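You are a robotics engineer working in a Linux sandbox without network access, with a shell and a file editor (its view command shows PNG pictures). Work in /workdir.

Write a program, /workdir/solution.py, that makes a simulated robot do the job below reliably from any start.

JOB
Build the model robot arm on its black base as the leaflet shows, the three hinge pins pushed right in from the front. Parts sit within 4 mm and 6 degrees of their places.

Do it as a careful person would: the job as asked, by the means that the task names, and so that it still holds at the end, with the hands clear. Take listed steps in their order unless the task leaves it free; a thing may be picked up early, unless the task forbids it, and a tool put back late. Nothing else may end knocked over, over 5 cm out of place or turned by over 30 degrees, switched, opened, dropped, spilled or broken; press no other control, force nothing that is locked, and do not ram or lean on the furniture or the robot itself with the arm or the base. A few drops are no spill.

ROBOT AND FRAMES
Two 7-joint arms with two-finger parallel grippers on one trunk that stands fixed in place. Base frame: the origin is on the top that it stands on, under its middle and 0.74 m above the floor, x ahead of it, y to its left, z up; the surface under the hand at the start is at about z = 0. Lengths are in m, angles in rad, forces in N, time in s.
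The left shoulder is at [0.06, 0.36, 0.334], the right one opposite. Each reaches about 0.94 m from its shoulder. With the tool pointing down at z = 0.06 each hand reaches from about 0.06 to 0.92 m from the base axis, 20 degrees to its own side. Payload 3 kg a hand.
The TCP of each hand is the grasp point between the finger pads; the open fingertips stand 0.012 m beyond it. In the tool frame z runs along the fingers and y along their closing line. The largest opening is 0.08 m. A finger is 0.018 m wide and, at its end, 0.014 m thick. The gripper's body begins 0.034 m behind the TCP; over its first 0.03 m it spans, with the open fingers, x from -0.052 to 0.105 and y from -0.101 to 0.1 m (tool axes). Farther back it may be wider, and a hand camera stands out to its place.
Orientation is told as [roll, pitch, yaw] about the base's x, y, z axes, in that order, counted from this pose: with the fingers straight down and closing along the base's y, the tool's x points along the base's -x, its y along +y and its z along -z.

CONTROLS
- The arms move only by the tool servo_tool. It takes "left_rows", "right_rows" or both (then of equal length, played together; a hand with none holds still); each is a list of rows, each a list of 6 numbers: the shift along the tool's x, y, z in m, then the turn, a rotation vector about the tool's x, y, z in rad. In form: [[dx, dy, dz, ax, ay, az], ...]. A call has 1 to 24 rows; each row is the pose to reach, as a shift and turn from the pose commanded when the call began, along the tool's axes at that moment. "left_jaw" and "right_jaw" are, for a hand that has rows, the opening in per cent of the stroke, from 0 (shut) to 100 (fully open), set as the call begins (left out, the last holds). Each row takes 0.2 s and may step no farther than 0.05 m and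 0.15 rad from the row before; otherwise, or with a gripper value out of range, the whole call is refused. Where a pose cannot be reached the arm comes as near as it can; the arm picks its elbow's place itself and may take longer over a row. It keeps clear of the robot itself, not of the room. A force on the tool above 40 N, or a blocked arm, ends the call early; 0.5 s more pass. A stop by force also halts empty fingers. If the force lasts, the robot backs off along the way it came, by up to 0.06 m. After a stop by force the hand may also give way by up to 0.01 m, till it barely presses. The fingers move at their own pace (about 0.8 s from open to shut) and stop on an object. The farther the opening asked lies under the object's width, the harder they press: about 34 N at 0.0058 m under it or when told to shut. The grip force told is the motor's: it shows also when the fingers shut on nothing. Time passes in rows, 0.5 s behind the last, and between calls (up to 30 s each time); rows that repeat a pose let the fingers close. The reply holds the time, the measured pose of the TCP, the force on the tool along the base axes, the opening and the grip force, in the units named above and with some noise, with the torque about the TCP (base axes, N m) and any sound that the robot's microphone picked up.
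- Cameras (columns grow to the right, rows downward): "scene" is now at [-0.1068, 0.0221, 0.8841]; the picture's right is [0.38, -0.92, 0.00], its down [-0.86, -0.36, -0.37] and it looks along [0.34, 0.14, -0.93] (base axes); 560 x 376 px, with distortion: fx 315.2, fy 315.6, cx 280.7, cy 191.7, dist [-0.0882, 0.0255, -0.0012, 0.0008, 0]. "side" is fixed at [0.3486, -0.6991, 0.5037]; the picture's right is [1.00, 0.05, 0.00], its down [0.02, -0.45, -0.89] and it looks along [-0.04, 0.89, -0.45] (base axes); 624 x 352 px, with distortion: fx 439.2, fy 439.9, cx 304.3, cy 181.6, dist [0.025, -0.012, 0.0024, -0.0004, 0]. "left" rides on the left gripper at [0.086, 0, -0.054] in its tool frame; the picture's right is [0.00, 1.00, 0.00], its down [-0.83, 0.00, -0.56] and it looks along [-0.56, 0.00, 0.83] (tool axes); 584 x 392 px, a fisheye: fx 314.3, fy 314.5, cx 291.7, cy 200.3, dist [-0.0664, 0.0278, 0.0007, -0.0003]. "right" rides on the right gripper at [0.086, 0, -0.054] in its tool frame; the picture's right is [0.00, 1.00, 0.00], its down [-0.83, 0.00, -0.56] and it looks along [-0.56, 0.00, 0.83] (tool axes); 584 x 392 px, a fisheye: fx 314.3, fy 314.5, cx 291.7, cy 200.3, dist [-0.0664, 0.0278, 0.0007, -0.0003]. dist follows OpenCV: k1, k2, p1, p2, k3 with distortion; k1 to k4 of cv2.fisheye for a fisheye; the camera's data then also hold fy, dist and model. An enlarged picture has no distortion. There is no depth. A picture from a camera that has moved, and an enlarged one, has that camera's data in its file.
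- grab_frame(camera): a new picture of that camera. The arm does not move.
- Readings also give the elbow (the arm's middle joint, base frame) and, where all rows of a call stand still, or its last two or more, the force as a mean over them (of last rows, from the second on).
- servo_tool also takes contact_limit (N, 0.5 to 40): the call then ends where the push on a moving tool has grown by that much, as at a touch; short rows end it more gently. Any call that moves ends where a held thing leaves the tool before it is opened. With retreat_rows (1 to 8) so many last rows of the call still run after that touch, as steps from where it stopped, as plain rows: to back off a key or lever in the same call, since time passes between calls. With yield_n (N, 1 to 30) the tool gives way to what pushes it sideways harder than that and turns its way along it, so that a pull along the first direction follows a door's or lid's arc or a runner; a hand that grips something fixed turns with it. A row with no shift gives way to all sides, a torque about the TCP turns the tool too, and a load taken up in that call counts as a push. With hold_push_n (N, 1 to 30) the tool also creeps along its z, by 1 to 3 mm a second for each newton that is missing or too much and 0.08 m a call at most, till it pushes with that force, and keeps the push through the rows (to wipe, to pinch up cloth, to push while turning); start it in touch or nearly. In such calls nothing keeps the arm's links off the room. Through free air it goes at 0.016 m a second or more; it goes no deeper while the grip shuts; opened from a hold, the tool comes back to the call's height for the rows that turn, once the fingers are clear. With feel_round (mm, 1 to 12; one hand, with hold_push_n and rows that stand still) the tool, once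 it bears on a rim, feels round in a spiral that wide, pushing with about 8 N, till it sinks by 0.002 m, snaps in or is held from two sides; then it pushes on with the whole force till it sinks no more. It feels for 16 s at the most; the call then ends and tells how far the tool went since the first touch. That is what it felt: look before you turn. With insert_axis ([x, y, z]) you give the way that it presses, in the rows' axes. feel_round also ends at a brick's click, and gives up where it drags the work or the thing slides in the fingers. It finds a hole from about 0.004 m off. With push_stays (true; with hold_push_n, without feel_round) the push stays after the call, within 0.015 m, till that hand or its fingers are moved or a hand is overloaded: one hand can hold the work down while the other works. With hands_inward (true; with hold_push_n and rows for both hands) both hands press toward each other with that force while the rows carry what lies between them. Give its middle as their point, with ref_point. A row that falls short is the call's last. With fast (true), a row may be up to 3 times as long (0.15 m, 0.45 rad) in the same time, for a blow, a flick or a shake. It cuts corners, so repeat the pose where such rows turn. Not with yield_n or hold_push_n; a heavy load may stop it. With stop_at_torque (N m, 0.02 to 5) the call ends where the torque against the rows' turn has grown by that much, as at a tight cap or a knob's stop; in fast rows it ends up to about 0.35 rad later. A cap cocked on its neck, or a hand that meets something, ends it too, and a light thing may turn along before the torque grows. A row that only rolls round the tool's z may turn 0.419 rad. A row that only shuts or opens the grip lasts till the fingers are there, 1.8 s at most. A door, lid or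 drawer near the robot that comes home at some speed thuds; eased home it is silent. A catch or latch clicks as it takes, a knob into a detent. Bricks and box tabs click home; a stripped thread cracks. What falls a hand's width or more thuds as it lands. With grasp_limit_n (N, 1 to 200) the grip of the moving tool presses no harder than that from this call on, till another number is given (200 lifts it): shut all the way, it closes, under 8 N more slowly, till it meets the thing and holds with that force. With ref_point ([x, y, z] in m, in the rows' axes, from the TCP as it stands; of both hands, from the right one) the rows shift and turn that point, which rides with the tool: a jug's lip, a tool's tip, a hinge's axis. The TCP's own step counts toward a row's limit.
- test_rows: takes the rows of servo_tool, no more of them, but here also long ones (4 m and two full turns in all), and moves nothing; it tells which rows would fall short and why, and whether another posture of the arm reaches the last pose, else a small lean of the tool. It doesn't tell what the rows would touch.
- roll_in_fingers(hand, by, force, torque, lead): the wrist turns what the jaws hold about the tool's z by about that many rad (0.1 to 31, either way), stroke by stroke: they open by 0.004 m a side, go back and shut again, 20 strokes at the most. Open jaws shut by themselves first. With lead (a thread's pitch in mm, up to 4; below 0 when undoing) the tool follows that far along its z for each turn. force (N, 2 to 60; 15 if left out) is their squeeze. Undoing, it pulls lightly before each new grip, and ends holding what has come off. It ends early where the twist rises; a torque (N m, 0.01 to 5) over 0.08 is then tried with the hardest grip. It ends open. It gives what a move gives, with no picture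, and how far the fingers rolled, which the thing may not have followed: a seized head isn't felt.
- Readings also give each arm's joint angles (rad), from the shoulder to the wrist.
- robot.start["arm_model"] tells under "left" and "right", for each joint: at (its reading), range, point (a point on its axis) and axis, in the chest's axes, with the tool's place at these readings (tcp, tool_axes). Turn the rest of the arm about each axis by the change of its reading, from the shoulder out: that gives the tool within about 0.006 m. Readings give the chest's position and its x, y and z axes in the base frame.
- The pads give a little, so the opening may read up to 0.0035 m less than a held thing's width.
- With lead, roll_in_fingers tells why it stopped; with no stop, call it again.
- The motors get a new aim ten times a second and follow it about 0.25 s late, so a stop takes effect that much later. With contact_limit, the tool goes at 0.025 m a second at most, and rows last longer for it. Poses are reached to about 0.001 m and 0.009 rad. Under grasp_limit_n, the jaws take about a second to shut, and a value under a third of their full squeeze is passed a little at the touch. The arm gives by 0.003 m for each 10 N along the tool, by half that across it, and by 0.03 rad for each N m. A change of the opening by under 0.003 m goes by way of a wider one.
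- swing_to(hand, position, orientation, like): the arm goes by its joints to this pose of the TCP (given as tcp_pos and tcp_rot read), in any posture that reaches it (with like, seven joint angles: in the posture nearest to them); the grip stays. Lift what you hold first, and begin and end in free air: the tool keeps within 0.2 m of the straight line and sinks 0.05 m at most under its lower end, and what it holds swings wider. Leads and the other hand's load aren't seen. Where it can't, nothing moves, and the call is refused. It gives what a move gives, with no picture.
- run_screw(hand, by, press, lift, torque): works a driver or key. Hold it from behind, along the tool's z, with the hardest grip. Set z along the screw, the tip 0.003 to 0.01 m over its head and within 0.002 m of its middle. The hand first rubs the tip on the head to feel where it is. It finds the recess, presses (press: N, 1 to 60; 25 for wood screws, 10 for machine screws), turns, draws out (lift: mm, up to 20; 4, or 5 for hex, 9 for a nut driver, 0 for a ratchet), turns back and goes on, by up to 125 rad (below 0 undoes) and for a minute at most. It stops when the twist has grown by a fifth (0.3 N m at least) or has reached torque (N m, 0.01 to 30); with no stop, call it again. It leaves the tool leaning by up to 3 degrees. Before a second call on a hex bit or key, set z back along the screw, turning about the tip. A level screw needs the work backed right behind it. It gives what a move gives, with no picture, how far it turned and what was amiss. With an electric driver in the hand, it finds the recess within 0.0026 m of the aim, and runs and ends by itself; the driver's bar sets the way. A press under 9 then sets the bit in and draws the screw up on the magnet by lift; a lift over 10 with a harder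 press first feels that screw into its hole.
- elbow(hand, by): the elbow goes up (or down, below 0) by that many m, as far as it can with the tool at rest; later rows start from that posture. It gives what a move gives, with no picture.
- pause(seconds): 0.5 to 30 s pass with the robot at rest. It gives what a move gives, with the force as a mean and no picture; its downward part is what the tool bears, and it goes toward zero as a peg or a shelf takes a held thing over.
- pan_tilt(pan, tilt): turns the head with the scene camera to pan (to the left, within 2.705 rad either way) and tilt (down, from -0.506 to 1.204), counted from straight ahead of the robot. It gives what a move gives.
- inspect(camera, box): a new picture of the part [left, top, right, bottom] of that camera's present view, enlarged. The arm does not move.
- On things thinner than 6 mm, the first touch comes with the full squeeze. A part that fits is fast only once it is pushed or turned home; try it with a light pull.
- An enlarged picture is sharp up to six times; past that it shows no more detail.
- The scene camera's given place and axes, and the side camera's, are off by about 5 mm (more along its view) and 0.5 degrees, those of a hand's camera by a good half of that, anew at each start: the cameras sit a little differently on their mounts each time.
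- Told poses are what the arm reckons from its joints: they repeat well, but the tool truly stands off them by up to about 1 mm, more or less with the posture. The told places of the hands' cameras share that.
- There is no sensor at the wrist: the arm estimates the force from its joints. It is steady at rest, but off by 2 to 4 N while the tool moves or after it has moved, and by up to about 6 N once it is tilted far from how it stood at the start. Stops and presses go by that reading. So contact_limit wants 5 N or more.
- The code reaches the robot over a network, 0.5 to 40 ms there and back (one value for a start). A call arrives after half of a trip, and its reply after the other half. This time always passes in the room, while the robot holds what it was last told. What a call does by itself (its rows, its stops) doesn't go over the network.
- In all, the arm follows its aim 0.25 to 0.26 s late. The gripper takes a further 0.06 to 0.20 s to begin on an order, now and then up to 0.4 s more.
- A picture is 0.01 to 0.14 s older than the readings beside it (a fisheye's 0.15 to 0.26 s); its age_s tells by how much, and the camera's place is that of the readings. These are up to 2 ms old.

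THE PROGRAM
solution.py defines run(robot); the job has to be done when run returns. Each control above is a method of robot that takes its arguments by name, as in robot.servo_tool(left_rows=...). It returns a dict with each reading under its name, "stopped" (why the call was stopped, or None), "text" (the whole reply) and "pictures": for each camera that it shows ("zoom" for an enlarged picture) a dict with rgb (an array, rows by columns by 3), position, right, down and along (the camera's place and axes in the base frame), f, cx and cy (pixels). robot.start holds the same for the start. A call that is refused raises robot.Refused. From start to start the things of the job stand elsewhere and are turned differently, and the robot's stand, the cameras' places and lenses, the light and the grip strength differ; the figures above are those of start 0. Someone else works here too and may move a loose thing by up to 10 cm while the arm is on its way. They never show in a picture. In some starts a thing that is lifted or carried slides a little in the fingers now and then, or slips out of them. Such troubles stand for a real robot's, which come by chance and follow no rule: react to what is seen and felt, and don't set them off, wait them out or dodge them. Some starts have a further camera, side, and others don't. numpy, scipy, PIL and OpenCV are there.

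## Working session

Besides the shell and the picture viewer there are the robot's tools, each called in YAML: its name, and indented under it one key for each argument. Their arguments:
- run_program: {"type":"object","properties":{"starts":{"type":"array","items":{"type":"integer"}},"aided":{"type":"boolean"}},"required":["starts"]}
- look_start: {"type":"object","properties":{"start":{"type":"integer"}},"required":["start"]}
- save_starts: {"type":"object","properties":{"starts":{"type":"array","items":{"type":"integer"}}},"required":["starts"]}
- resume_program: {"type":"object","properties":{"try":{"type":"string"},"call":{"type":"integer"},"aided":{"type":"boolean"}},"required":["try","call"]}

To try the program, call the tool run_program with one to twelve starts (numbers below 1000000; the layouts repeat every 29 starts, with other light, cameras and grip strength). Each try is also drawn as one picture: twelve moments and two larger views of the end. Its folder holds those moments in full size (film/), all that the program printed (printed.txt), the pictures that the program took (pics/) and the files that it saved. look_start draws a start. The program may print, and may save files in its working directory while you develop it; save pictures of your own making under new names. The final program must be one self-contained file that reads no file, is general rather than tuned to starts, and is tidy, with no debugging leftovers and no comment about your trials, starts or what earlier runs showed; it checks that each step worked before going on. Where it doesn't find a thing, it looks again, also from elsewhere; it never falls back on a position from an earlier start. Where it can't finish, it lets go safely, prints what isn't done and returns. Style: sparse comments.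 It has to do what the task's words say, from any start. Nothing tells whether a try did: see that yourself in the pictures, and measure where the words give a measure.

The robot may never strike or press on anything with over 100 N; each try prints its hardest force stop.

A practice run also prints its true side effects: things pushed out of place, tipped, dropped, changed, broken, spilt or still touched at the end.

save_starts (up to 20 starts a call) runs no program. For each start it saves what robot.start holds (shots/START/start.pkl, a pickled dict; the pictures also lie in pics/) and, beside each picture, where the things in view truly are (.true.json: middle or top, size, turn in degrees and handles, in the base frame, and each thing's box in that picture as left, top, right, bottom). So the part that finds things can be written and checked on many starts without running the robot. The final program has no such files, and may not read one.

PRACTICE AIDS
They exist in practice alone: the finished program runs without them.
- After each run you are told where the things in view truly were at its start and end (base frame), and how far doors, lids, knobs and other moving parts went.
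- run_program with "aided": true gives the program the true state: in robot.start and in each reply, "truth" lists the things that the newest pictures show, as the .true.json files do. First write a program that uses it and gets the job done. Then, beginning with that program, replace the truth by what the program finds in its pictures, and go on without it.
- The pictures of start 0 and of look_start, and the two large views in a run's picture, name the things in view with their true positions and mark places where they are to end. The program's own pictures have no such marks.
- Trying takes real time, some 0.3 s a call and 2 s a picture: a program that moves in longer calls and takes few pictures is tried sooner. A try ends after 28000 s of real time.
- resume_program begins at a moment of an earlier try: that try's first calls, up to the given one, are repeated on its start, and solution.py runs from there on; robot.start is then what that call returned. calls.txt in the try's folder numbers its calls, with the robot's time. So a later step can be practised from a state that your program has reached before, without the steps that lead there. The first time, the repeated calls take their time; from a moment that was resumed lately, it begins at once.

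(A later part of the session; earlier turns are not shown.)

```bash
cd /workdir; cat src/e_plan.py src/f_hand.py
```

```text
# ---------------------------------------------------------------- free space

AMPLE = 40 * MM


class Part:
    def __init__(self, kind, T, step=None):
        self.kind, self.T, self.step = kind, T, step
        self.moves = 0

    @property
    def middle(self):
        return apply(self.T, self.kind.shape.middle)

    @property
    def corners(self):
        return apply(self.T, self.kind.shape.corners)

    def same(self, kind, T):
        shift, angle = gap(self.T, kind.nearest(T, self.T))
        return kind is self.kind and shift < 10 * MM and angle < 20 * DEG


class Table:
    """How far it is to the things on the table other than the kit, given a map of how high they may be."""
    CELL, LAYER = 4 * MM, 8 * MM
    X, Y, Z = np.arange(-0.24, 1.0, CELL), np.arange(-1.0, 1.16, CELL), np.arange(0, 0.62, LAYER)
    CELLS = np.stack(np.meshgrid(X, Y, [0.0], indexing="ij"), -1)[:, :, 0]
    LEVELS = np.array([0, 16, 40, 70, 100, 140, 180, 225, 275, 370, 480, 1500]) * MM

    def __init__(self, height):
        self.field = np.full((len(self.Z), *height.shape), 255, np.uint8)
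        for floor, level in zip(self.LEVELS, self.LEVELS[1:]):
            away = cv2.distanceTransform((height <= floor).astype(np.uint8), cv2.DIST_L2, 5).clip(0, 1000) * self.CELL
            for k in np.flatnonzero(self.Z < level + 0.13):
                if k == 0 or self.Z[k] > level:
                    layer = (np.hypot(away, max(self.Z[k] - level, 0)) / MM).clip(0, 255).astype(np.uint8)
                np.minimum(self.field[k], layer, out=self.field[k])

    @classmethod
    def index(cls, x, y):
        return tuple(((v - axis[0]) / cls.CELL + 0.5).clip(0, len(axis) - 1).astype(int)
                     for v, axis in ((x, cls.X), (y, cls.Y)))

    def room(self, x, y, z):
        layer = (z / self.LAYER + 0.5).clip(0, len(self.Z) - 1).astype(int)
        return np.minimum(self.field[(layer, *self.index(x, y))] * MM, z)


class Obstacles:
    """The table and solids; each solid is taken as a box whose upright edges may be rounded."""

    def __init__(self, table, placed):
        self.table = table
        self.axes = np.reshape([T[:3, :3] for _, T in placed], (-1, 3, 3))
        self.middles = np.reshape([apply(T, solid.middle) for solid, T in placed], (-1, 3))
        self.halves = np.reshape([solid.half for solid, _ in placed], (-1, 3))
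        self.roundings = [solid.rounding for solid, _ in placed]
        self.extents = np.einsum("nij,nj->ni", abs(self.axes), self.halves)

    def room(self, points, radii=0.0, ample=AMPLE):
        xyz = np.ascontiguousarray(points.reshape(-1, 3).T)
        reach = ample + np.max(radii)
        room = self.table.room(*xyz) if self.table else np.full(xyz.shape[1], reach)
        lows, highs = self.middles - self.extents - reach, self.middles + self.extents + reach
        for k in np.flatnonzero(((lows < xyz.max(1)) & (highs > xyz.min(1))).all(1)):
            i = np.flatnonzero((xyz[2] < highs[k, 2]) & (xyz[1] > lows[k, 1]) & (xyz[1] < highs[k, 1])
                               & (xyz[0] > lows[k, 0]) & (xyz[0] < highs[k, 0]))
            if len(i):
                u, v, w = abs(self.axes[k].T @ (xyz[:, i] - self.middles[k, :, None])) - self.halves[k, :, None]
                r = self.roundings[k]
                room[i] = np.minimum(room[i], past_corner(past_corner(u + r, v + r) - r, w))
        return np.minimum(room.reshape(points.shape[:-1]) - radii, ample)


def past_corner(u, v):
    far = np.maximum(u, v)
    return np.where(np.minimum(u, v) > 0, np.sqrt(u * u + v * v), far)


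def placed(parts):
    return [(solid, part.T) for part in parts for solid in part.kind.shape.solids]


def between_balls(points, radii, others, other_radii):
    points, others = points.astype(np.float32), others.astype(np.float32)
    square = dot(points, points)[..., None, :] - 2 * others @ points.swapaxes(-1, -2) + dot(others, others)[..., None]
    return (np.sqrt(np.maximum(square, 0)) - other_radii[:, None].astype(np.float32)).min(-2) - radii


def moved_balls(T, balls):
    return np.c_[apply(T, balls[:, :3]), balls[:, 3]]


def load_balls(shape, T):
    """Balls that cover a shape at T."""
    balls = []
    for solid in shape.solids:
        counts = np.ceil(solid.half / (11 * MM)).astype(int)
        cell = solid.half / counts
        for index in np.ndindex(*counts):
            balls.append([*(solid.middle - solid.half + (2 * np.array(index) + 1) * cell), 0.85 * np.linalg.norm(cell)])
    return moved_balls(T, np.array(balls))


class Space:
    """What one arm has to keep clear of: obstacles, the rest of the robot, and itself."""
    LEVERS = np.array([0.75, 0.75, 0.5, 0.55, 0.25, 0.28, 0.14])

    def __init__(self, arm, obstacles, robot_balls):
        self.arm, self.obstacles, self.shy = arm, obstacles, 12 * MM
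        self.others = np.vstack([robot_balls, (np.array(MAST) - [0, 0, 0, 8]) * MM])

    def room(self, q, gear, touching=False):
        """Clearance of each ball of the arm and of the gear on its tool; touching gear may near the obstacles."""
        arm, n = self.arm, len(self.arm.radii)
        frames = arm.frames(q)
        points = np.concatenate([arm.balls(frames), carried(frames[:, 6], gear[:, :3])], 1)
        radii, owner = np.r_[arm.radii, gear[:, 3]], np.r_[arm.owner, [7] * len(gear)]
        room = np.full(points.shape[:2], AMPLE)
        span = slice(5, n if touching else None)
        room[:, span] = self.obstacles.room(points[:, span], radii[span])
        own = between_balls(points, radii, self.others[:, :3], self.others[:, 3])
        low = owner >= 4
        own[:, low] = np.minimum(own[:, low], between_balls(points[:, low], radii[low], arm.foot[:, :3], arm.foot[:, 3]))
        for moving, fixed in (((owner == 4) & (np.arange(len(owner)) > 21), owner <= 1),
                              (owner >= 5, owner <= 2), (owner == 7, (owner == 3) | (np.arange(len(owner)) == 20))):
            gaps = between_balls(points[:, moving], radii[moving], points[:, fixed], radii[fixed])
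            own[:, moving] = np.minimum(own[:, moving], gaps)
        return np.minimum(room, own - self.shy)

    def route(self, start, goal, gear, margin=22 * MM):
        """Postures to swing through from start to goal, or None."""
        ends = np.array([start, goal])
        tight = self.room(ends, gear) - 2 * MM

        def length(a, b):
            return np.linalg.norm((a - b) * self.LEVERS, axis=-1)

        def free(q):
            ramp = 0.1 * np.maximum(length(q[:, None], ends) - 0.02, 0)
            need = np.minimum((tight + ramp[..., None]).min(1), margin)
            return (self.room(q, gear) >= need).all(1)

        def clear(a, b):
            q = np.linspace(a, b, int(length(a, b) / 0.012) + 2)
            return free(q[2::5]).all() and free(q).all() if len(q) > 8 else free(q).all()

        def link(trees, q):
            """Joins q to a node of each tree that it can be reached from; a path if that links both trees."""
            chains = []
            for tree in trees:
                for chain in sorted(tree, key=lambda c: length(c[-1], q))[:2]:
                    if clear(chain[-1], q):
                        chains.append(chain + [q])
                        tree.append(chains[-1])
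                        break
            return chains[0] + chains[1][-2::-1] if len(chains) == 2 else None

        if clear(start, goal):
            return self.split([start, goal])
        rng, trees = np.random.default_rng(0), ([[start]], [[goal]])
        for sigma in np.repeat([0.15, 0.25, 0.4, 0.6, 0.8], 3):
            q = start + rng.uniform(-0.1, 1.1, (60, 1)) * (goal - start) + rng.normal(0, sigma, (60, 7))
            q = np.clip(q, self.arm.low + 0.1, self.arm.high - 0.1)
            q = q[free(q)]
            for via in q[np.argsort(length(q, start) + length(q, goal))[:14]]:
                path = link(trees, via)
                if path:
                    k = 0
                    while k < len(path) - 2:
                        del path[k + 1:next(j for j in range(len(path) - 1, k, -1) if j == k + 1 or clear(path[k], path[j]))]
                        k += 1
                    return self.split(path)
        return None

    def split(self, path):
        """Cuts a path into swings along which the tool keeps near a straight line."""
        out = []
        for a, b in zip(path, path[1:]):
            p = self.arm.frames(np.linspace(a, b, 17))[:, 6, :3, 3]
            astray = np.linalg.norm(p - np.linspace(p[0], p[-1], 17), axis=1).max()
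            if astray > 0.14 or p[:, 2].min() < min(p[0, 2], p[-1, 2]) - 0.03:
                out += self.split([a, (a + b) / 2, b])
            else:
                out.append(b)
        return out


# ---------------------------------------------------------------- grips and reaches

PAD_MIDDLE = 3.5 * MM
PAD = np.array([(x, 0, z) for x in np.linspace(-8, 8, 17) for z in np.linspace(-4, 11, 9)]) * MM
SKEWS = np.array([0, -12, 12, -24, 24, -36, 36]) * DEG
EASY = np.array([0, 0.1, 0, 2.0, 0, 1.05, -0.785])


def shortfall(value, enough):
    return np.maximum(1 - value / enough, 0) ** 2


class Grip:
    """The tool's pose in a part's frame."""

    def __init__(self, T, width, cost=0.0):
        self.T, self.width, self.cost = T, width, cost


@functools.cache
def grips_of(kind):
    grips, known = [], np.zeros((1, 4, 4))
    for pinch in kind.pinches:
        found = []
        for angle in np.arange(0, 360, 5 if kind.round else 10) * DEG:
            z = turn(pinch.axis * angle) @ (EX if pinch.axis[2] else EZ)
            for y in (pinch.axis, -pinch.axis):
                T = pose(np.c_[np.cross(y, z), y, z], pinch.middle - PAD_MIDDLE * z)
                if (kind.shape.distance(apply(T, both_fingers(FINGER_SKIN, pinch.width + 2 * MM))).min() > 0.5 * MM
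                        and kind.shape.distance(apply(T, HAND_SKIN)).min() > 5 * MM):
                    found.append((T, (kind.shape.distance(apply(T, both_fingers(PAD, pinch.width))) < 0.4 * MM).mean()))
        best = max((touch for _, touch in found), default=0)
        for T, touch in found:
            if touch > 0.7 * best and abs(known - T).max((1, 2)).min() > 1e-4:
                grips.append(Grip(T, pinch.width, pinch.cost + 0.5 * (1 - touch / best)))
                known = np.vstack([known, kind.turns @ T])
    return grips


def skewed(tools, skew):
    """Tool poses turned about the upright through their pads."""
    tools, pads = tools.copy(), tools[..., :3, 3] + PAD_MIDDLE * tools[..., :3, 2]
    tools[..., :3, :3] = rz(skew) @ tools[..., :3, :3]
    tools[..., :3, 3] = pads - PAD_MIDDLE * tools[..., :3, 2]
    return tools


def span(width, skew):
    """How far apart the pads stand on a part that lies askew between them."""
    return width / np.cos(skew) + 20 * MM * np.tan(abs(skew))


def skew_cost(skew):
    return (skew != 0) * 1.5 + 3 * abs(skew)


def lean_cost(poses):
    lean = np.arccos(np.clip(-poses[..., 2, 2], -1, 1))
    return np.where(lean < 101 * DEG, 0.35 * (lean / (45 * DEG)) ** 2, np.inf)


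def posture_cost(arm, q):
    away = (q * arm.signs - EASY) * [0.1, 0.15, 0.2, 0.1, 0.15, 0.12, 0.1]
    return dot(away, away) + shortfall(arm.slack(q), 0.35)


def straight(A, B, step=20 * MM):
    shift, angle = gap(A, B)
    n = max(1, int(np.ceil(max(shift / step, angle / 0.1))))
    return [blend(A, B, (k + 1) / n) for k in range(n)]


def through(poses, step):
    return [poses[0]] + [T for A, B in zip(poses, poses[1:]) for T in straight(A, B, step)]


class Reach:
    """A swing to the start of a trail of postures, then straight moves through before, T and after."""

    def __init__(self, before, T, after, opening, skew, trails, costs):
        self.before, self.T, self.after, self.opening, self.skew = before, T, after, opening, skew
        self.trails, self.costs, self.cost, self.trail = trails, costs, costs.min(), trails[costs.argmin()]


def squeeze_cost(room):
    """The cost of the room (poses, points) left round the fingers and round the hand's body."""
    fingers, body = room
    cost = 0.6 * shortfall(fingers, 6 * MM) + 2 * shortfall(body, 18 * MM)
    return np.where((fingers > MM) & (body > 4 * MM), cost, np.inf)


class Visit:
    """Ways for a hand to take a part at a pose, or to put it there; outward is the shift that frees the part.

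    costs holds an estimate for each grip and each turn of the part; improve makes a grip's best one firmer."""

    def __init__(self, space, part, outward, taking, grips=None, askew=False):
        self.space, self.obstacles, self.part, self.outward, self.taking = space, space.obstacles, part, outward, taking
        self.grips = grips or grips_of(part.kind)
        self.tools = (part.T @ part.kind.turns) @ np.array([grip.T for grip in self.grips])[:, None]
        self.itself = Obstacles(None, placed([part]))
        skews = SKEWS if askew and not part.kind.round and part.kind is not RING else SKEWS[:1]
        self.skews = np.repeat(skews, self.tools.shape[1])
        self.tools = np.concatenate([skewed(self.tools, skew) for skew in skews], 1)
        self.costs = lean_cost(self.tools) + 0.4 + skew_cost(self.skews)
        self.least, self.stage, self.reaches = self.costs.min(1), np.zeros(len(self.grips), int), {}

    def squeeze(self, poses, points, fingers):
        room = self.obstacles.room(carried(poses, points), ample=18 * MM)
        return squeeze_cost((room[:, :fingers].min(1), room[:, fingers:].min(1)))

    def arm_cost(self, q, gear):
        arm, room = self.space.arm, self.space.room(q, gear, True).min(1)
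        return (posture_cost(arm, q) + np.where(room > 0, 1.5 * shortfall(room, 30 * MM), np.inf)
                + 2 * shortfall(arm.nimbleness(q), 0.09))

    def improve(self, g, most):
        """Works on grip g if it has not passed stage most yet; tells whether it did."""
        grip, costs, arm = self.grips[g], self.costs[g], self.space.arm
        live, k = np.flatnonzero(np.isfinite(costs)), costs.argmin()
        if self.stage[g] > most or (g, k) in self.reaches:
            return False
        if self.stage[g] == 0:
            costs[live] += self.squeeze(self.tools[g, live], hand_corners(grip.width + 7 * MM), 2 * len(FINGER_SKIN[::6]))
        elif self.stage[g] == 1:
            q, index = arm.solve(self.tools[g, live], 20 if len(live) > 2 else 48)
            least = np.full(len(live), np.inf)
            if len(q):
                np.minimum.at(least, index, self.arm_cost(q, hand_balls(grip.width, arm.side)))
            costs[live] += least - 0.45
        else:
            reach = self.reaches[g, k] = self.reach(self.tools[g, k], grip, self.skews[k])
            costs[k] = reach.cost - 0.4 + skew_cost(self.skews[k]) if reach else np.inf
        self.least[g], self.stage[g] = costs.min(), min(self.stage[g] + 1, 2)
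        return True

    def hand_cost(self, poses, width, empty):
        """The cost of passing through these poses with the fingers that far apart."""
        poses, skin = np.array(through(poses, 13 * MM)), hand_skin(width)
        if empty and self.itself.room(carried(poses, skin), ample=2 * MM).min() < 1.5 * MM:
            return np.inf
        return self.squeeze(poses, skin, 2 * len(FINGER_SKIN)).max()

    def loaded_path(self, T, grip):
        """The way from T out into free air with the part in the hand, and its cost."""
        free = shifted(T, self.outward)
        cost, best = self.hand_cost([T, free], grip.width, False), (np.inf, None)
        load = load_balls(self.part.kind.shape, free @ inv(grip.T))
        hand = moved_balls(free, hand_balls(grip.width, 1))
        back = -T[:3, 2]
        for k, way in enumerate((unit(self.outward), back, EZ, unit(back * [1, 1, 0.1])) if cost < np.inf else ()):
            shifts = np.linspace(0, 40 * MM, 4)[:, None, None] * way
            room = self.obstacles.room(load[:, :3] + shifts, load[:, 3]).min(1)
            end = min(room[-1], self.obstacles.room(hand[:, :3] + shifts[-1], hand[:, 3]).min())
            extra = 0.05 * k + 0.6 * shortfall(end, 25 * MM)
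            if room.min() > min(room[0] - MM, 5 * MM) and cost + extra < best[0] - 0.05:
                away = shifted(free, shifts[-1, 0])
                total = max(cost, self.hand_cost([free, away], grip.width, False)) + extra
                best = min(best, (total, [free, away]), key=lambda b: b[0])
        return best

    def empty_path(self, T, width):
        """The way from T out into free air with open fingers, their opening, and its cost."""
        best = (np.inf, None, None)
        for k, way in enumerate((-T[:3, 2], unit(self.outward), EZ)):
            for spare, extra in ((9, 0), (6, 0.1), (3.5, 0.35)):
                if extra + 0.2 * k < best[0] - 0.1:
                    opening, away = min(width + 2 * spare * MM, STROKE), shifted(T, 75 * MM * way)
                    total = self.hand_cost([T, away], opening, True) + extra + 0.2 * k
                    best = min(best, (total, [away], opening), key=lambda b: b[0])
        return best

    def reach(self, T, grip, skew):
        if skew:
            swept = apply(T @ inv(grip.T), self.part.kind.shape.points[::10])
            if self.obstacles.room(np.c_[swept[:, :2], np.maximum(swept[:, 2], 8 * MM)]).min() < 3 * MM:
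                return None
        first, loaded = self.loaded_path(T, grip)
        second, empty, opening = self.empty_path(T, span(grip.width, skew)) if loaded else (np.inf, None, None)
        if not empty:
            return None
        before, after = (empty, loaded) if self.taking else (loaded[::-1], empty)
        arm, gear = self.space.arm, hand_balls(opening, self.space.arm.side)
        q = arm.solve(before[0])[0]
        costs = self.arm_cost(q, gear) if len(q) else np.array([np.inf])
        if costs.min() == np.inf:
            return None
        trails, ok = arm.follow(q[np.argsort(costs)[:min(14, np.isfinite(costs).sum())]],
                                through(before + [T] + after, 30 * MM))
        if not ok.any():
            return None
        costs = self.arm_cost(trails[ok].reshape(-1, 7), gear).reshape(ok.sum(), -1).max(1)
        costs += max(first, second) + 0.3 * min(first, second) + lean_cost(T)
        return Reach(before, T, after, opening, skew, trails[ok], costs) if costs.min() < np.inf else None


class Transfer:
    """One grip for the visits of a leg: to take a part, to put it somewhere, or both."""

    def __init__(self, leg, g):
        self.hand, self.grip, self.part, self.goal = leg[0].space.arm, leg[0].grips[g], leg[0].part, leg[-1].part
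        take, put = self.take, self.put = [v.reaches[g, v.costs[g].argmin()] for v in (leg[0], leg[-1])]
        if len(leg) > 1:
            costs = take.costs[:, None] + put.costs + 0.06 * abs(take.trails[:, None, -1] - put.trails[:, 0]).sum(2)
            i, k = np.unravel_index(costs.argmin(), costs.shape)
            take.trail, put.trail = take.trails[i], put.trails[k]
        else:
            put.trail = put.trails[np.argmin(put.costs + 0.06 * abs(put.trails[:, 0] - self.hand.q).sum(1))]


def cheapest(options, limit):
    """The cost and the transfers of the best option; an option is an extra cost and the legs to go one by one."""
    own = np.array([grip.cost for grip in options[0][1][0][0].grips]) if options else None

    def totals(leg):
        return own + sum(visit.least for visit in leg)

    def total(n):
        return options[n][0] + sum(totals(leg).min() for leg in options[n][1])

    queue = sorted((total(n), n) for n in range(len(options)))
    while queue and queue[0][0] < limit:
        cost, n = queue[0]
        chosen = [(leg, totals(leg).argmin()) for leg in options[n][1]]
        if total(n) <= cost and not any(visit.improve(g, stage) for stage in range(3)
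                                        for leg, g in chosen[::-1] for visit in leg[::-1]):
            return total(n), [Transfer(leg, g) for leg, g in chosen]
        heapq.heapreplace(queue, (total(n), n))
    return np.inf, None


# ---------------------------------------------------------------- hands and cameras

MOUNT = pose(np.array([[0, 1, 0], [-0.8279, 0, -0.5609], [-0.5609, 0, 0.8279]]).T, (0.086, 0, -0.054))


class Mishap(Exception):
    """Something did not go as planned; the step starts again from what is there now."""


class Unfinished(Exception):
    """The job cannot be done."""


def camera_pose(data):
    R = Rotation.from_matrix(np.array([data["right"], data["down"], data["along"]]).T).as_matrix()
    return pose(R, data["position"])


class Camera:
    """told is the pose that the robot reports; told @ fix is where the camera really sits."""

    def __init__(self, robot, name):
        self.robot, self.name, self.lens = robot, name, robot.start["pictures"][name]
        self.size = np.array(self.lens["rgb"].shape[1::-1])
        self.told, self.fix = camera_pose(self.lens), np.eye(4)

    @property
    def eye(self):
        return (self.told @ self.fix)[:3, 3]

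    def turn(self, pan, tilt):
        self.robot.pan_tilt(pan=pan, tilt=tilt)

    def pixels(self, points):
        lens, v = self.lens, apply(inv(self.told @ self.fix), points)
        side = np.hypot(v[:, 0], v[:, 1]) + 1e-9
        angle, k = np.arctan2(side, v[:, 2]), lens["dist"]
        if lens.get("model") == "fisheye":
            r = angle * np.polyval([*k[::-1], 1], angle ** 2)
        else:
            r = np.tan(np.minimum(angle, 1.0))
            r *= 1 + k[0] * r ** 2 + k[1] * r ** 4
        return lens["f"] * v[:, :2] * (r / side)[:, None] + (lens["cx"], lens["cy"])

    def shows(self, points):
        uv = self.pixels(points)
        return ((uv > 0) & (uv < self.size)).all(1)

    def enlarged(self, middle, half):
        half = np.clip(half, self.size.min() / 12, self.size / 2 - 1)
        middle = np.clip(middle, half + 0.5, self.size - half - 0.5)
        reply = self.robot.inspect(camera=self.name, box=np.r_[middle - half, middle + half].tolist())
        data = reply["pictures"]["zoom"]
        self.told = camera_pose(data)
        return Picture(data["rgb"], self.told @ self.fix, data["f"], (data["cx"], data["cy"]))

    def zoom(self, points, border=8 * MM):
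        """An enlarged picture of the place where the points are."""
        uv = self.pixels(points).clip(0, self.size)
        border *= self.lens["f"] / np.linalg.norm(points.mean(0) - self.eye)
        return self.enlarged((uv.min(0) + uv.max(0)) / 2, np.ptp(uv, axis=0) / 2 + border)

    def overview(self, low, high, pixel=0.8 * MM):
        """Enlarged pictures of the table from low to high, joined as if the camera looked straight down."""
        self.told = camera_pose(self.robot.grab_frame(camera=self.name)["pictures"][self.name])
        width, height = ((np.array(high) - low) / pixel).astype(int)
        whole = Picture(np.zeros((height, width, 3), np.float32), pose(rx(np.pi), self.eye), self.eye[2] / pixel,
                        (self.eye[:2] - (low[0], high[1])) * (1, -1) / pixel)
        whole.blind = np.ones((height, width), bool)
        ground = self.pixels(whole.ground(np.mgrid[:width:25, :height:25].reshape(2, -1).T))
        tiles = (4, 4) if self.name == "scene" else (3, 2)
        half = self.size / tiles / 2
        for index in np.ndindex(*tiles):
            middle = (2 * np.array(index) + 1) * half
            if (abs(ground - middle) < half).all(1).any():
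                tile = self.enlarged(middle, 1.06 * half)
                warp = tile.matrix @ np.linalg.inv(whole.matrix)
                rgba = cv2.warpPerspective(np.dstack([tile.rgb, np.full_like(tile.rgb[..., 0], 255)]), warp, (width, height),
                                           flags=cv2.INTER_LINEAR | cv2.WARP_INVERSE_MAP)
                fresh, shared = (rgba[..., 3] == 255) & whole.blind, (rgba[..., 3] == 255) & ~whole.blind
                gain = np.median((whole.rgb[shared] + 1) / (rgba[shared, :3] + 1.0), axis=0) if shared.sum() > 99 else 1
                whole.rgb[fresh], whole.blind[fresh] = rgba[fresh, :3] * gain, False
        whole.rgb *= 130 / np.median(whole.rgb[~whole.blind, 1])
        return whole


class Hand(Arm):
    def __init__(self, robot, name):
        super().__init__(robot.start, name)
        self.robot, self.camera = robot, Camera(robot, name)
        self.held = self.grip = None
        self.read(robot.start)
        self.aim = self.T

    def read(self, reply):
        name = self.name
        self.T = pose(Rotation.from_euler("xyz", reply[name + "_tcp_rot"]).as_matrix() @ FINGERS_DOWN,
                      reply[name + "_tcp_pos"])
        self.q, self.width = np.array(reply[name + "_joint angles"]), reply[name + "_grip_width"]
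        self.force = np.array(reply.get(name + "_mean force", reply[name + "_contact_force"]))
        self.camera.told = self.T @ MOUNT
        if self.held:
            self.held.T = self.T @ inv(self.grip.T)
        return reply["stopped"]

    @property
    def gear(self):
        balls = hand_balls(self.width, self.side)
        return np.vstack([balls, load_balls(self.held.kind.shape, inv(self.grip.T))]) if self.held else balls

    def rows(self, poses):
        steps = inv(self.aim) @ np.array(poses)
        return {self.name + "_rows": np.c_[steps[:, :3, 3], rotvec(steps[:, :3, :3])].tolist()}

    def reaches(self, poses):
        return "fall short" not in self.robot.test_rows(**self.rows(poses))["text"]

    def play(self, poses, opening=None, **options):
        """Moves through poses, one a row; returns why it was stopped, if it was."""
        if opening is not None:
            options[self.name + "_jaw"] = float(np.clip(100 * opening / STROKE, 0, 100))
        for k in range(0, len(poses), 24):
            reply = self.robot.servo_tool(**self.rows(poses[k:k + 24]), **options)
            stopped = self.read(reply) or ("out of reach" if "out of reach" in reply["text"] else None)
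            note("play", self.name, len(poses[k:k + 24]), options, "err", twist_to(poses[k:k + 24][-1], self.T, self.T[:3, 3]) * 1e3, "F", self.force, "w", self.width, stopped or "", odd(reply))  # dev
            self.aim = self.T if stopped else poses[k:k + 24][-1]
            if stopped:
                return stopped
        return None

    def move(self, *poses, step=20 * MM, **options):
        stopped = self.play(through([self.aim, *poses], step)[1:], **options)
        if stopped:
            raise Mishap(f"the {self.name} hand did not get through: {stopped}")

    def settle(self, T, away):
        """Comes to T by a last step long enough for the motors to take it in full."""
        self.move(twisted(T, np.r_[2.4 * MM * away, 0.024 * away], T[:3, 3]), T, step=12 * MM)

    def rest(self):
        self.read(self.robot.pause(seconds=0.5))

    def jaws(self, opening):
        return self.play([self.aim], opening)

    def swing(self, q, halvings=3):
        T = self.tool(q)
        angles = Rotation.from_matrix(T[:3, :3] @ FINGERS_DOWN).as_euler("xyz")
        try:
            reply = self.robot.swing_to(hand=self.name, position=T[:3, 3].tolist(), orientation=angles.tolist(),
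                                        like=q.tolist())
        except self.robot.Refused:
            note("halved", halvings, self.name, self.q.round(3).tolist(), q.round(3).tolist())  # dev
            if not halvings:
                raise
            for via in ((self.q + q) / 2, q):
                self.swing(via, halvings - 1)
            return
        stopped = self.read(reply)
        self.aim = self.T if stopped else T
        note("swing", self.name, "t", reply["time"], "dq", (self.q - q).round(2), "err", twist_to(T, self.T, self.T[:3, 3]) * 1e3, stopped or "")  # dev
        if stopped:
            raise Mishap(f"the {self.name} arm was stopped: {stopped}")
```

```bash
cd /workdir; cat src/g_survey.py src/h_bench.py
```

```text
# ---------------------------------------------------------------- finding things on the table

# log(red / green) and log(blue / green), counted from those of the wood
HUES = {"wood": (0, 0), "grey": (-0.19, 0.27), "teal": (-0.7, 0.28), "blue": (-0.55, 0.68), "yellow": (-0.05, -0.62),
        "red": (0.62, 0.1)}
ON_TABLE = spread([10, 10, 1.0], [0.3, 0.3, 10])
SHRINK = 2


def disc(radius):
    return cv2.getStructuringElement(cv2.MORPH_ELLIPSE, (2 * radius + 1,) * 2)


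def fill(mask, uv, value=1):
    cv2.fillConvexPoly(mask, cv2.convexHull(np.round(np.clip(uv, -2e4, 2e4)).astype(np.int32)), value)


@functools.cache
def headings(kind, stance):
    """The different poses of a part that lies in one of its stances, turned about the upright."""
    poses = np.array(spins(24 * int(np.ceil(kind.shape.radius / (45 * MM))))) @ kind.stances[stance]
    traces = np.einsum("aij,btij->abt", poses[:, :3, :3], (poses[:, None] @ kind.turns)[..., :3, :3]).max(2)
    return poses[~np.tril(traces > 2.9999, -1).any(1)]


def bulky(mask, size):
    return cv2.morphologyEx(mask.astype(np.uint8), cv2.MORPH_OPEN, np.ones((size | 1, size | 1), np.uint8)) > 0


class Overview:
    """A picture of the table from above with its pixels sorted by colour; the robot's balls and solids hide some."""

    def __init__(self, camera, picture, balls, solids):
        self.camera, self.picture, self.told = camera, picture, camera.told
        self.in_camera = inv(camera.told @ camera.fix) @ picture.T
        hidden = picture.blind.astype(np.uint8)
        rim = np.c_[circle(1, 16), np.zeros(16)]
        for *middle, radius in balls:
            points = middle + (radius + 4 * MM) * 1.05 * rim @ swing_between(EZ, unit(picture.eye - middle)).T
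            if points[:, 2].max() < picture.eye[2] - 0.03:
                fill(hidden, picture.project(points))
        for points in solids:
            fill(hidden, picture.project(points[points[:, 2] < picture.eye[2] - 0.005]))
        picture.blind = hidden > 0
        self.seen = ~picture.blind[::SHRINK, ::SHRINK]
        log = np.log(cv2.GaussianBlur(picture.rgb.astype(np.float32), (0, 0), 1)[::SHRINK, ::SHRINK] + 6)
        hue = log[..., ::2] - log[..., 1:2]
        known = hue[self.seen]
        warmth = known[:, 0] - known[:, 1]
        known = known[np.linalg.norm(known - np.median(known[warmth > np.percentile(warmth, 70)], 0), axis=1) < 0.12]
        away = np.linalg.norm((hue - np.median(known, 0))[..., None, :] - np.float32(list(HUES.values())), axis=3)
        self.hue = away.argmin(2)
        self.wood = self.seen & (away[..., 0] < 0.11)
        light, share = (cv2.blur(np.float32(v), (99, 99)) for v in (self.wood * log[..., 1], self.wood))
        self.light = log[..., 1] - light / (share + 1e-6)
        self.wood &= self.light > -0.8
        self.top = np.zeros(self.wood.shape, np.uint8)
        bare = cv2.morphologyEx(self.wood.astype(np.uint8), cv2.MORPH_OPEN, disc(3))
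        fill(self.top, cv2.findNonZero(bare)[:, 0] if bare.any() else np.zeros((1, 2)))
        self.top[cv2.dilate(bulky(bare == 0, 99).astype(np.uint8), disc(3)) > 0] = 0

    def realign(self):
        self.picture.T = self.told @ self.camera.fix @ self.in_camera

    def pixels(self, points):
        return self.picture.project(points) / SHRINK

    def cover(self, parts):
        mask = np.zeros(self.wood.shape, np.uint8)
        for solid, T in placed(parts):
            fill(mask, self.pixels(apply(T, solid.corners)))
        return cv2.dilate(mask, disc(1)) > 0

    def evidence(self, colour, parts):
        """Two layers: has the colour, and is not wood; 1 for yes, -1 for no, 0 where something may hide it."""
        number = lambda name: list(HUES).index(name if name in HUES else "grey")
        like = self.hue == number(colour)
        if colour == "black":
            like = like & (self.light < -0.45) | (self.hue == 0) & ~self.wood & (self.light < -0.8)
        elif colour == "white":
            like &= self.light > -0.1
        known = self.seen.copy()
        for k in range(1, len(HUES)):
            known &= ~((self.hue == k) & self.cover([p for p in parts if number(p.kind.shape.solids[0].colour) == k]))
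        return np.dstack([np.where(like, 1, -1) * known, np.where(self.wood, -1, 1) * self.seen]).astype(np.float32)

    def match(self, kind, T, evidence, reach):
        """How well the part's silhouette agrees with the evidence at best within reach, and at which pose."""
        first, eye = kind.shape.solids[0], apply(inv(T), self.picture.eye)
        solids = sorted(kind.shape.solids, key=lambda solid: -np.linalg.norm(solid.middle - eye))
        corners = [self.pixels(apply(T, solid.corners)) for solid in solids]
        low = np.floor(np.vstack(corners).min(0)).astype(int) - 5
        size = np.vstack(corners).max(0).astype(int) + 6 - low
        inside, whole = np.zeros((2, *size[::-1]), np.uint8)
        for solid, uv in zip(solids, corners):
            fill(whole, uv - low)
            fill(inside, uv - low, int(solid.colour == first.colour))
        ring = cv2.dilate(whole, disc(4)) - cv2.dilate(whole, disc(1))
        kernel = np.float32(np.dstack([0.5 * inside / inside.sum() - 0.3 * ring / ring.sum(), 0.2 * whole / whole.sum()]))
        scale = self.picture.pixel(apply(T, first.middle)) * SHRINK
        n = int(reach / scale)
        window = cv2.warpAffine(evidence, np.float32([[1, 0, n - low[0]], [0, 1, n - low[1]]]), tuple(size + 2 * n),
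                                flags=cv2.INTER_NEAREST)
        _, score, _, (u, v) = cv2.minMaxLoc(cv2.matchTemplate(window, kernel, cv2.TM_CCORR))
        return score, shifted(T, scale * np.array([u - n, n - v, 0]))

    def fitted(self, kind, T, others, reach, **options):
        corners = apply(T, kind.shape.corners)
        picture = self.picture.cut(corners, reach + 8 * MM)
        hiders = [(p.kind.shape, p.T) for p in others] + [(k.shape, T @ slot) for k, slot in kind.slots]
        return fit([Guess(kind.shape, T, ON_TABLE)], [View(picture, in_the_way(hiders, picture.eye, corners))], reach, **options)

    def belief(self, kind, guess, evidence):
        """From 0 to 1, how well edges and colours bear a fitted part out; few edges count for less."""
        edges = (guess.score() * guess.seen + 0.45 * 12) / (guess.seen + 12)
        return edges * np.clip(self.match(kind, guess.T, evidence, 0)[0] / 0.45, 0, 1)

    def find(self, kind, parts, fallen, refuted):
        """The best new sighting of a part, as laid out or fallen over: its belief and its pose."""
        first = kind.shape.solids[0]
        evidence = self.evidence(first.colour, parts)
        patches = cv2.morphologyEx((evidence[..., 0] > 0).astype(np.uint8), cv2.MORPH_CLOSE, disc(2))
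        depth = cv2.distanceTransform(patches, cv2.DIST_L2, 3) * self.top
        pixel = self.picture.pixel(np.zeros(3)) * SHRINK
        rough = []
        for _ in range(40):
            _, deepest, _, seed = cv2.minMaxLoc(depth)
            if deepest * pixel < min(0.3 * np.sort(first.half)[1], 7 * MM):
                break
            cv2.circle(depth, seed, int(max(kind.shape.radius / pixel, 1.5 * deepest)), 0, -1)
            for stance in range(1, len(kind.stances)) if fallen else (0,):
                for T in headings(kind, stance):
                    middle = apply(T, first.middle)
                    T = shifted(T, self.picture.ground(np.array(seed) * SHRINK, middle[2]) - middle)
                    rough.append(self.match(kind, T, evidence, kind.shape.radius))
        taken = Obstacles(None, placed(parts))
        rough = [r for r in rough if r[0] > 0.3 and taken.room(apply(r[1], kind.shape.points[::25])).min() > -5 * MM]
        rough = sorted(rough, key=lambda r: -r[0])[:30]
        slots = [Part(k, p.T @ slot) for p in parts for k, slot in p.kind.slots if k is kind and not fallen]
        rough += [self.match(kind, slot.T, evidence, 0) for slot in slots]
        quick = [(agree, self.fitted(kind, T, parts, 5 * MM, count=120, finest=5 * MM)) for agree, T in rough if agree > 0.3]
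        quick = [(agree + g.score(), g.T) for agree, g in quick if not any(p.same(kind, g.T) for p in parts + refuted)]
        close = [self.fitted(kind, T, parts, 3 * MM) for _, T in sorted(quick, key=lambda q: -q[0])[:4]]
        found = [(self.belief(kind, g, evidence) + 0.1 * any(slot.same(kind, g.T) for slot in slots), g.T) for g in close]
        return max(found, key=lambda f: f[0], default=(0.0, None))

    def misses(self, part, others):
        """Whether the picture shows that a part is no longer where it was."""
        points = apply(part.T, part.kind.shape.points[::20])
        if self.picture.shows(points).mean() < 0.6:
            return False
        guess = self.fitted(part.kind, part.T, others, 4 * MM)
        alone = self.fitted(part.kind, part.T, [], 4 * MM, finest=4 * MM)
        evidence = self.evidence(part.kind.shape.solids[0].colour, others)
        note("   still", part.kind.name, guess.seen, alone.seen, self.belief(part.kind, guess, evidence))  # dev
        return guess.seen > 0.5 * alone.seen and self.belief(part.kind, guess, evidence) < 0.55

    def under_cells(self, mask, level=0.0):
        uv = self.pixels(Table.CELLS + level * EZ).astype(np.float32)
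        return cv2.remap(mask.astype(np.uint8), uv[..., 0], uv[..., 1], cv2.INTER_NEAREST) > 0


def heights(sights, parts, small):
    """How high things other than the parts may stand on each cell of the table; small ones no higher than small."""
    x, y = Table.CELLS[..., 0], Table.CELLS[..., 1]
    height, seen, wood = np.full(x.shape, small), np.zeros(x.shape, bool), np.zeros(x.shape, bool)
    for sight in sights:
        bare = bulky(sight.wood, 3)
        clear = bare | (cv2.dilate(sight.cover(parts).astype(np.uint8), disc(2)) > 0)
        clear = ~bulky(~clear, 3) & sight.seen
        seen |= sight.under_cells(sight.seen)
        wood |= sight.under_cells(bare)
        for level in Table.LEVELS[Table.LEVELS < small]:
            free = sight.under_cells(clear, level)
            height[free] = np.minimum(height[free], level)
    wood = bulky(wood, 9)
    height[~bulky((height > 0) & seen, 3)] = 0
    aside = np.maximum(y - y[wood].max(), y[wood].min() - y)
    # a wide thing on the table is a leaflet, which leans back from its front edge
    boards = bulky((height > 0) & seen & (aside < 0) & (x > 0.3) & (x < x[wood].max()), 25)
    behind = cv2.dilate(np.cumsum(boards, axis=0).astype(np.float32), np.ones((1, 21))) * Table.CELL
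    height[~seen] = np.where(x > 0.34, 0.275, 0.016)[~seen]
    sloping = (height > 0) & (cv2.dilate(boards.astype(np.uint8), disc(10)) > 0)
    height[sloping] = np.maximum(height, np.minimum(1.9 * behind, 0.275))[sloping]
    height[aside > 0] = np.maximum(height, np.where((x > 0.34) & (aside > 0.06), 0.48, 0.14))[aside > 0]
    height[x > x[wood].max() - 5 * MM] = 1.5
    return height


# ---------------------------------------------------------------- moving about the bench

PARKED = np.array([0, -0.3, 0, 1.8, 0, 1.64, 0])
HAND_CAMERA, OTHER_CAMERA, SCENE_CAMERA = spread(0.4, 0.08), spread(0.8, 0.12), spread(6, 0.5)
LOOKOUTS = ((0.24, 0.6, 0.62), (0.2, -0.15, 0.5), (0.42, 0.2, 0.55), (0.1, 0.15, 0.5), (0.42, -0.35, 0.55),
            (0.05, 0.7, 0.55), (0.05, -0.6, 0.55))


class Bench:
    """The robot, what is known of the things round it, and safe ways to move and to look."""

    def __init__(self, robot):
        self.robot = robot
        self.hands = [Hand(robot, name) for name in ("left", "right")]
        self.scene = Camera(robot, "scene")
        self.parts, self.refuted = [], []
        x, y = Table.CELLS[..., 0], Table.CELLS[..., 1]
        self.table = Table(np.where(x > 0.4, 0.27, 0.1))

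    def other(self, hand):
        return self.hands[hand is self.hands[0]]

    def standing(self, *without):
        return [p for p in self.parts if p not in without and not any(p is hand.held for hand in self.hands)]

    def space(self, hand, *reserved):
        other = self.other(hand)
        return Space(hand, Obstacles(self.table, placed(self.standing())),
                     np.vstack([other.filled(other.q, other.gear), *reserved]))

    def travel(self, hand, goal):
        if abs(goal - hand.q).max() < 0.02:
            return
        space = self.space(hand)
        for margin in (22 * MM, 14 * MM, 7 * MM, 3 * MM):
            try:
                for q in space.route(hand.q, goal, hand.gear, margin) or ():
                    hand.swing(q)
            except self.robot.Refused as refusal:
                note("refused", refusal, hand.name, hand.q.round(3).tolist(), q.round(3).tolist(), self.other(hand).q.round(3).tolist(), hand.held and (hand.held.kind.name, hand.grip.T.round(4).tolist()))  # dev
                space.shy += 8 * MM
            if gap(hand.T, hand.tool(goal))[0] < 10 * MM and abs(goal - hand.q).max() < 0.5:
                return
        raise Mishap(f"no way for the {hand.name} arm")

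    def make_way(self, hand, reserved):
        """Parks the hand unless it is clear of the reserved balls already."""
        space = Space(hand, Obstacles(self.table, placed(self.standing())), reserved)
        if space.room(hand.q, hand.gear, True)[0, 10:].min() > 30 * MM:
            return
        q = np.array([PARKED + [turn, lean, 0, lean, 0, 0, 0]
                      for turn in np.arange(-1.8, 1.9, 0.2) for lean in (-0.3, 0, 0.3)])
        room = self.space(hand, reserved).room(q, hand.gear)
        costs = 5 * shortfall(room[:, 10:].min(1), AMPLE) + 5 * shortfall(room.min(1), 20 * MM) + 0.2 * abs(q - hand.q).sum(1)
        self.travel(hand, q[costs.argmin()])

    def hiders(self, *without):
        return ([(p.kind.shape, p.T) for p in self.parts if p not in without]
                + [(hand_shape(h.grip.width if h.held else h.width), h.T) for h in self.hands])

    def view(self, camera, points, parts, prior=HAND_CAMERA):
        picture = camera.zoom(points)
        return View(picture, in_the_way(self.hiders(*parts), picture.eye, points), prior)

    def vantage(self, hand, points, dislike, reserved=(), distances=(0.2, 0.3), hiders=()):
        """A posture from which the hand's camera sees the points; dislike rates the directions towards the camera."""
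        middle, space = points.mean(0), self.space(hand, *reserved)
        ways = np.array([rz(a) @ ry(-e) @ EX for e in np.arange(10, 90, 15) * DEG
                         for a in np.linspace(0, 2 * np.pi, int(24 * np.cos(e)) + 2)[1:]])
        blockers = np.vstack([space.others, hand.column])
        options = []
        for way, cost in zip(ways, dislike(ways)):
            for k, distance in enumerate(distances if cost < np.inf else ()):
                eye = middle + distance * way
                sight = np.linspace(eye, middle, 14)[:-2]
                if between_balls(sight, 0, blockers[:, :3], blockers[:, 3]).min() > 0 and self.table.room(*sight.T).min() > 5 * MM:
                    hidden = np.any([shape.hides(apply(inv(T), points), apply(inv(T), eye))
                                     for shape, T in in_the_way(hiders, eye, points)] + [np.zeros(len(points))], axis=0)
                    options.append((cost + 0.15 * k + 3 * hidden.mean(), eye))
        best = (np.inf, None)
        for cost, eye in sorted(options, key=lambda option: option[0]):
            if cost + 0.4 > best[0]:
                break
            extra, q = aimed(space, eye, middle)
            best = min(best, (cost + extra, q), key=lambda b: b[0])
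        return best

    def sight(self, camera, low, high):
        balls, solids = [np.array(MAST[:-7]) * MM], []
        for hand in self.hands:
            own = hand.camera is camera
            balls.append(hand.filled(hand.q, hand.gear[:0 if own else None], 0.0))
            solids += [apply(hand.T, solid.corners) for solid in hand_shape(hand.width).solids if own]
        return Overview(camera, camera.overview(low, high), np.vstack(balls), solids)

    def sights(self):
        """Overviews of the table, one after another, from more and more places."""
        for hand in self.hands:
            self.travel(hand, PARKED)
        self.scene.turn(0.2, 1.17)
        yield self.sight(self.scene, (-0.08, -0.7), (0.88, 0.92))
        for x, y, z in LOOKOUTS:
            hand = self.hands[y < 0.1]
            eye = np.array([x + 0.04, y, z])
            self.make_way(self.other(hand), np.array([[*eye, 0.18]]))
            q = aimed(self.space(hand), eye, np.array([x, y, 0]))[1]
            if q is not None:
                self.travel(hand, q)
                hand.rest()
                yield self.sight(hand.camera, (max(x - 0.4, -0.1), y - 0.4), (x + 0.4, y + 0.4))

    def lacking(self, kinds=KIT):
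        return [kind for kind in kinds if sum(p.kind is kind for p in self.parts) < kind.count]

    def search(self, sights, least, kinds=KIT):
        """Adds the lacking parts that the sights show, the surest first."""
        hope = 0.86
        leads = {(kind, sight, fallen): (hope - 0.06 * fallen, None, None)
                 for kind in kinds for sight in sights for fallen in range(min(len(kind.stances), 2))}
        while lacking := self.lacking(kinds):
            kind, sight, fallen = key = max((key for key in leads if key[0] in lacking), key=lambda key: leads[key][0])
            belief, T, known = leads[key]
            if belief < least:
                return
            if known != len(self.parts):
                belief, T = sight.find(kind, self.parts, fallen, self.refuted)
                leads[key] = belief - 0.06 * fallen, T, len(self.parts)
                continue
            note("  found", kind.name, sight.camera.name, fallen, belief, apply(T, kind.shape.middle), heading(T) / DEG)  # dev
            self.parts.append(Part(kind, T))
            leads.update({(k, s, 0): (hope, None, None) for k, _ in kind.slots for s in sights})

    def first_survey(self):
        for hand in self.hands:
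            hand.move(shifted(hand.aim, 0.15 * EZ), step=40 * MM)
        more = self.sights()
        sights = [next(more)]
        self.table = Table(heights(sights, [], 0.1))
        sights += itertools.islice(more, 2)
        self.search(sights, 0.65, [BASE])
        if self.lacking([BASE]):
            sights += more
            self.search(sights, 0.6, [BASE])
        if self.lacking([BASE]):
            raise Unfinished("the base is not to be seen")
        base = self.parts[0]
        self.table = Table(heights(sights, [base], 0.1))
        self.calibrate(base)
        for sight in sights:
            sight.realign()
        self.match_up(sights[:1], 14 * MM)
        self.search(sights, 0.72)
        self.match_up(sights, 5 * MM)
        self.complete(sights, more)
        self.table = Table(heights(sights, self.parts, 0.06))
        keep_survey(self, sights)  # dev

    def match_up(self, sights, reach):
        """Fits all parts in all sights together, which also tells how the scene camera sits."""
        guesses = [Guess(p.kind.shape, p.T, spread(0.3, 0.1) if p.kind is BASE else ON_TABLE) for p in self.parts]
        views = [View(s.picture, prior=SCENE_CAMERA if s.camera is self.scene else OTHER_CAMERA) for s in sights]
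        fit(guesses, views, reach, 250)
        note("matched", [round(g.score(), 2) for g in guesses], [twist_to(v.start, v.picture.T, v.about) * 1e3 for v in views])  # dev
        for part, guess in zip(self.parts, guesses):
            part.T = guess.T
        self.scene.fix = inv(self.scene.told) @ views[0].picture.T @ inv(views[0].start) @ self.scene.told @ self.scene.fix
        sights[0].realign()

    def complete(self, sights, more):
        """Looks from more places while parts are lacking, and at last takes less sure sightings too."""
        while self.lacking(PARTS) and (sight := next(more, None)):
            self.forget_moved(sight)
            sights.append(sight)
            self.search([sight], 0.72)
        self.search(sights, 0.58)

    def forget_moved(self, sight):
        for part in [p for p in self.parts if p.kind in PARTS]:
            if sight.misses(part, self.standing(part)):
                note("  gone", part.kind.name)  # dev
                self.parts.remove(part)

    def survey(self):
        """Finds out what has moved, and where to."""
        more = self.sights()
        sights = [next(more)]
        self.forget_moved(sights[0])
        self.search(sights, 0.72, PARTS)
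        self.complete(sights, more)
        keep_survey(self, sights)  # dev

    def calibrate(self, base):
        """Finds how the hands' cameras sit on their mounts, from views of the base all round."""
        sightings = []
        for hand in self.hands:
            self.make_way(self.other(hand), hand.filled(hand.solve(pose(FINGERS_DOWN, base.middle + 0.2 * EZ))[0][::4], hand.gear))
            space, used = self.space(hand), []
            tools = [pose(rz(yaw) @ ry(-tilt) @ FINGERS_DOWN) for yaw in np.arange(24) * np.pi / 12 for tilt in (-0.5, -0.1, 0.4)]
            tools = np.array([shifted(T, base.middle - apply(T @ MOUNT, 0.2 * EZ)) for T in tools])
            q, index = hand.solve(tools, 16)
            usable = space.room(q, hand.gear).min(1) > 20 * MM
            q, R = q[usable], tools[index[usable], :3, :3]
            for _ in range(4):
                novelty = np.min([np.linalg.norm(R - S, axis=(1, 2)) for S in used] + [np.full(len(q), 2.0)], axis=0)
                k = np.argmin(posture_cost(hand, q) + 0.04 * abs(q - hand.q).sum(1) - novelty)
                used.append(R[k])
                self.travel(hand, q[k])
                hand.rest()
                view = self.view(hand.camera, base.corners, [base], FIXED)
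                guess = fit([Guess(BASE.shape, base.T, spread(15, 4), base.middle)], [view], 20 * MM)
                note("calib", hand.name, guess.score(), guess.seen, twist_to(base.T, guess.T, base.middle) * 1e3)  # dev
                keep("calib", [guess], [view], hand=hand.T)  # dev
                if guess.score() > 0.6:
                    sightings.append((hand.camera, view.start, guess))
        cameras = [hand.camera for hand in self.hands]
        info, pull = block_diag(spread([50, 50, 0.5], [0.05, 0.05, 20]), *[spread(4, 0.4)] * 2), np.zeros(18)
        for camera, T, guess in sightings:
            to_world = lever(base.middle - T[:3, 3]) @ np.kron(np.eye(2), T[:3, :3])
            J = np.hstack([np.eye(6)] + [-to_world * (camera is c) for c in cameras])
            weight = np.linalg.inv(np.linalg.inv(guess.info + spread(50, 20)) + np.linalg.inv(spread(0.4, 0.08)))
            info += J.T @ weight @ J
            pull += J.T @ weight @ twist_to(base.T, guess.T, base.middle)
        move, *fixes = np.linalg.solve(info, pull).reshape(3, 6)
        note("calibrated", move * 1e3, np.array(fixes) * 1e3, "sd", np.sqrt(np.diag(np.linalg.inv(info))) * 1e3)  # dev
        base.T = twisted(base.T, move, base.middle)
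        for camera, fix in zip(cameras, fixes):
            camera.fix = camera.fix @ pose(turn(fix[3:]), fix[:3])


def aimed(space, eye, target):
    """The cost of the best posture that points the hand's camera from eye at target, and that posture."""
    hand, R = space.arm, swing_between(EZ, unit(target - eye))
    q = hand.solve([pose(R @ rz(roll), eye) @ inv(MOUNT) for roll in np.arange(12) * np.pi / 6], 12)[0]
    if not len(q):
        return np.inf, None
    room = space.room(q, hand.gear)
    outer = room[:, 10:].min(1)
    costs = posture_cost(hand, q) + 0.05 * abs(q - hand.q).sum(1) + 2 * shortfall(outer, AMPLE)
    costs[(outer < 15 * MM) | (room.min(1) < 0)] = np.inf
    return (costs.min(), q[costs.argmin()]) if costs.min() < np.inf else (np.inf, None)


def in_the_way(hiders, eye, points):
    """Those of the hiders that come near the sight lines from eye to the points."""
    middle = points.mean(0)
    ray, size, near = middle - eye, np.linalg.norm(points - middle, axis=1).max(), []
    for shape, T in hiders:
        centre = apply(T, shape.middle) - eye
        if np.linalg.norm(centre - np.clip(centre @ ray / (ray @ ray), 0, 1) * ray) < shape.radius + size + 10 * MM:
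            near.append((shape, T))
    return near
```

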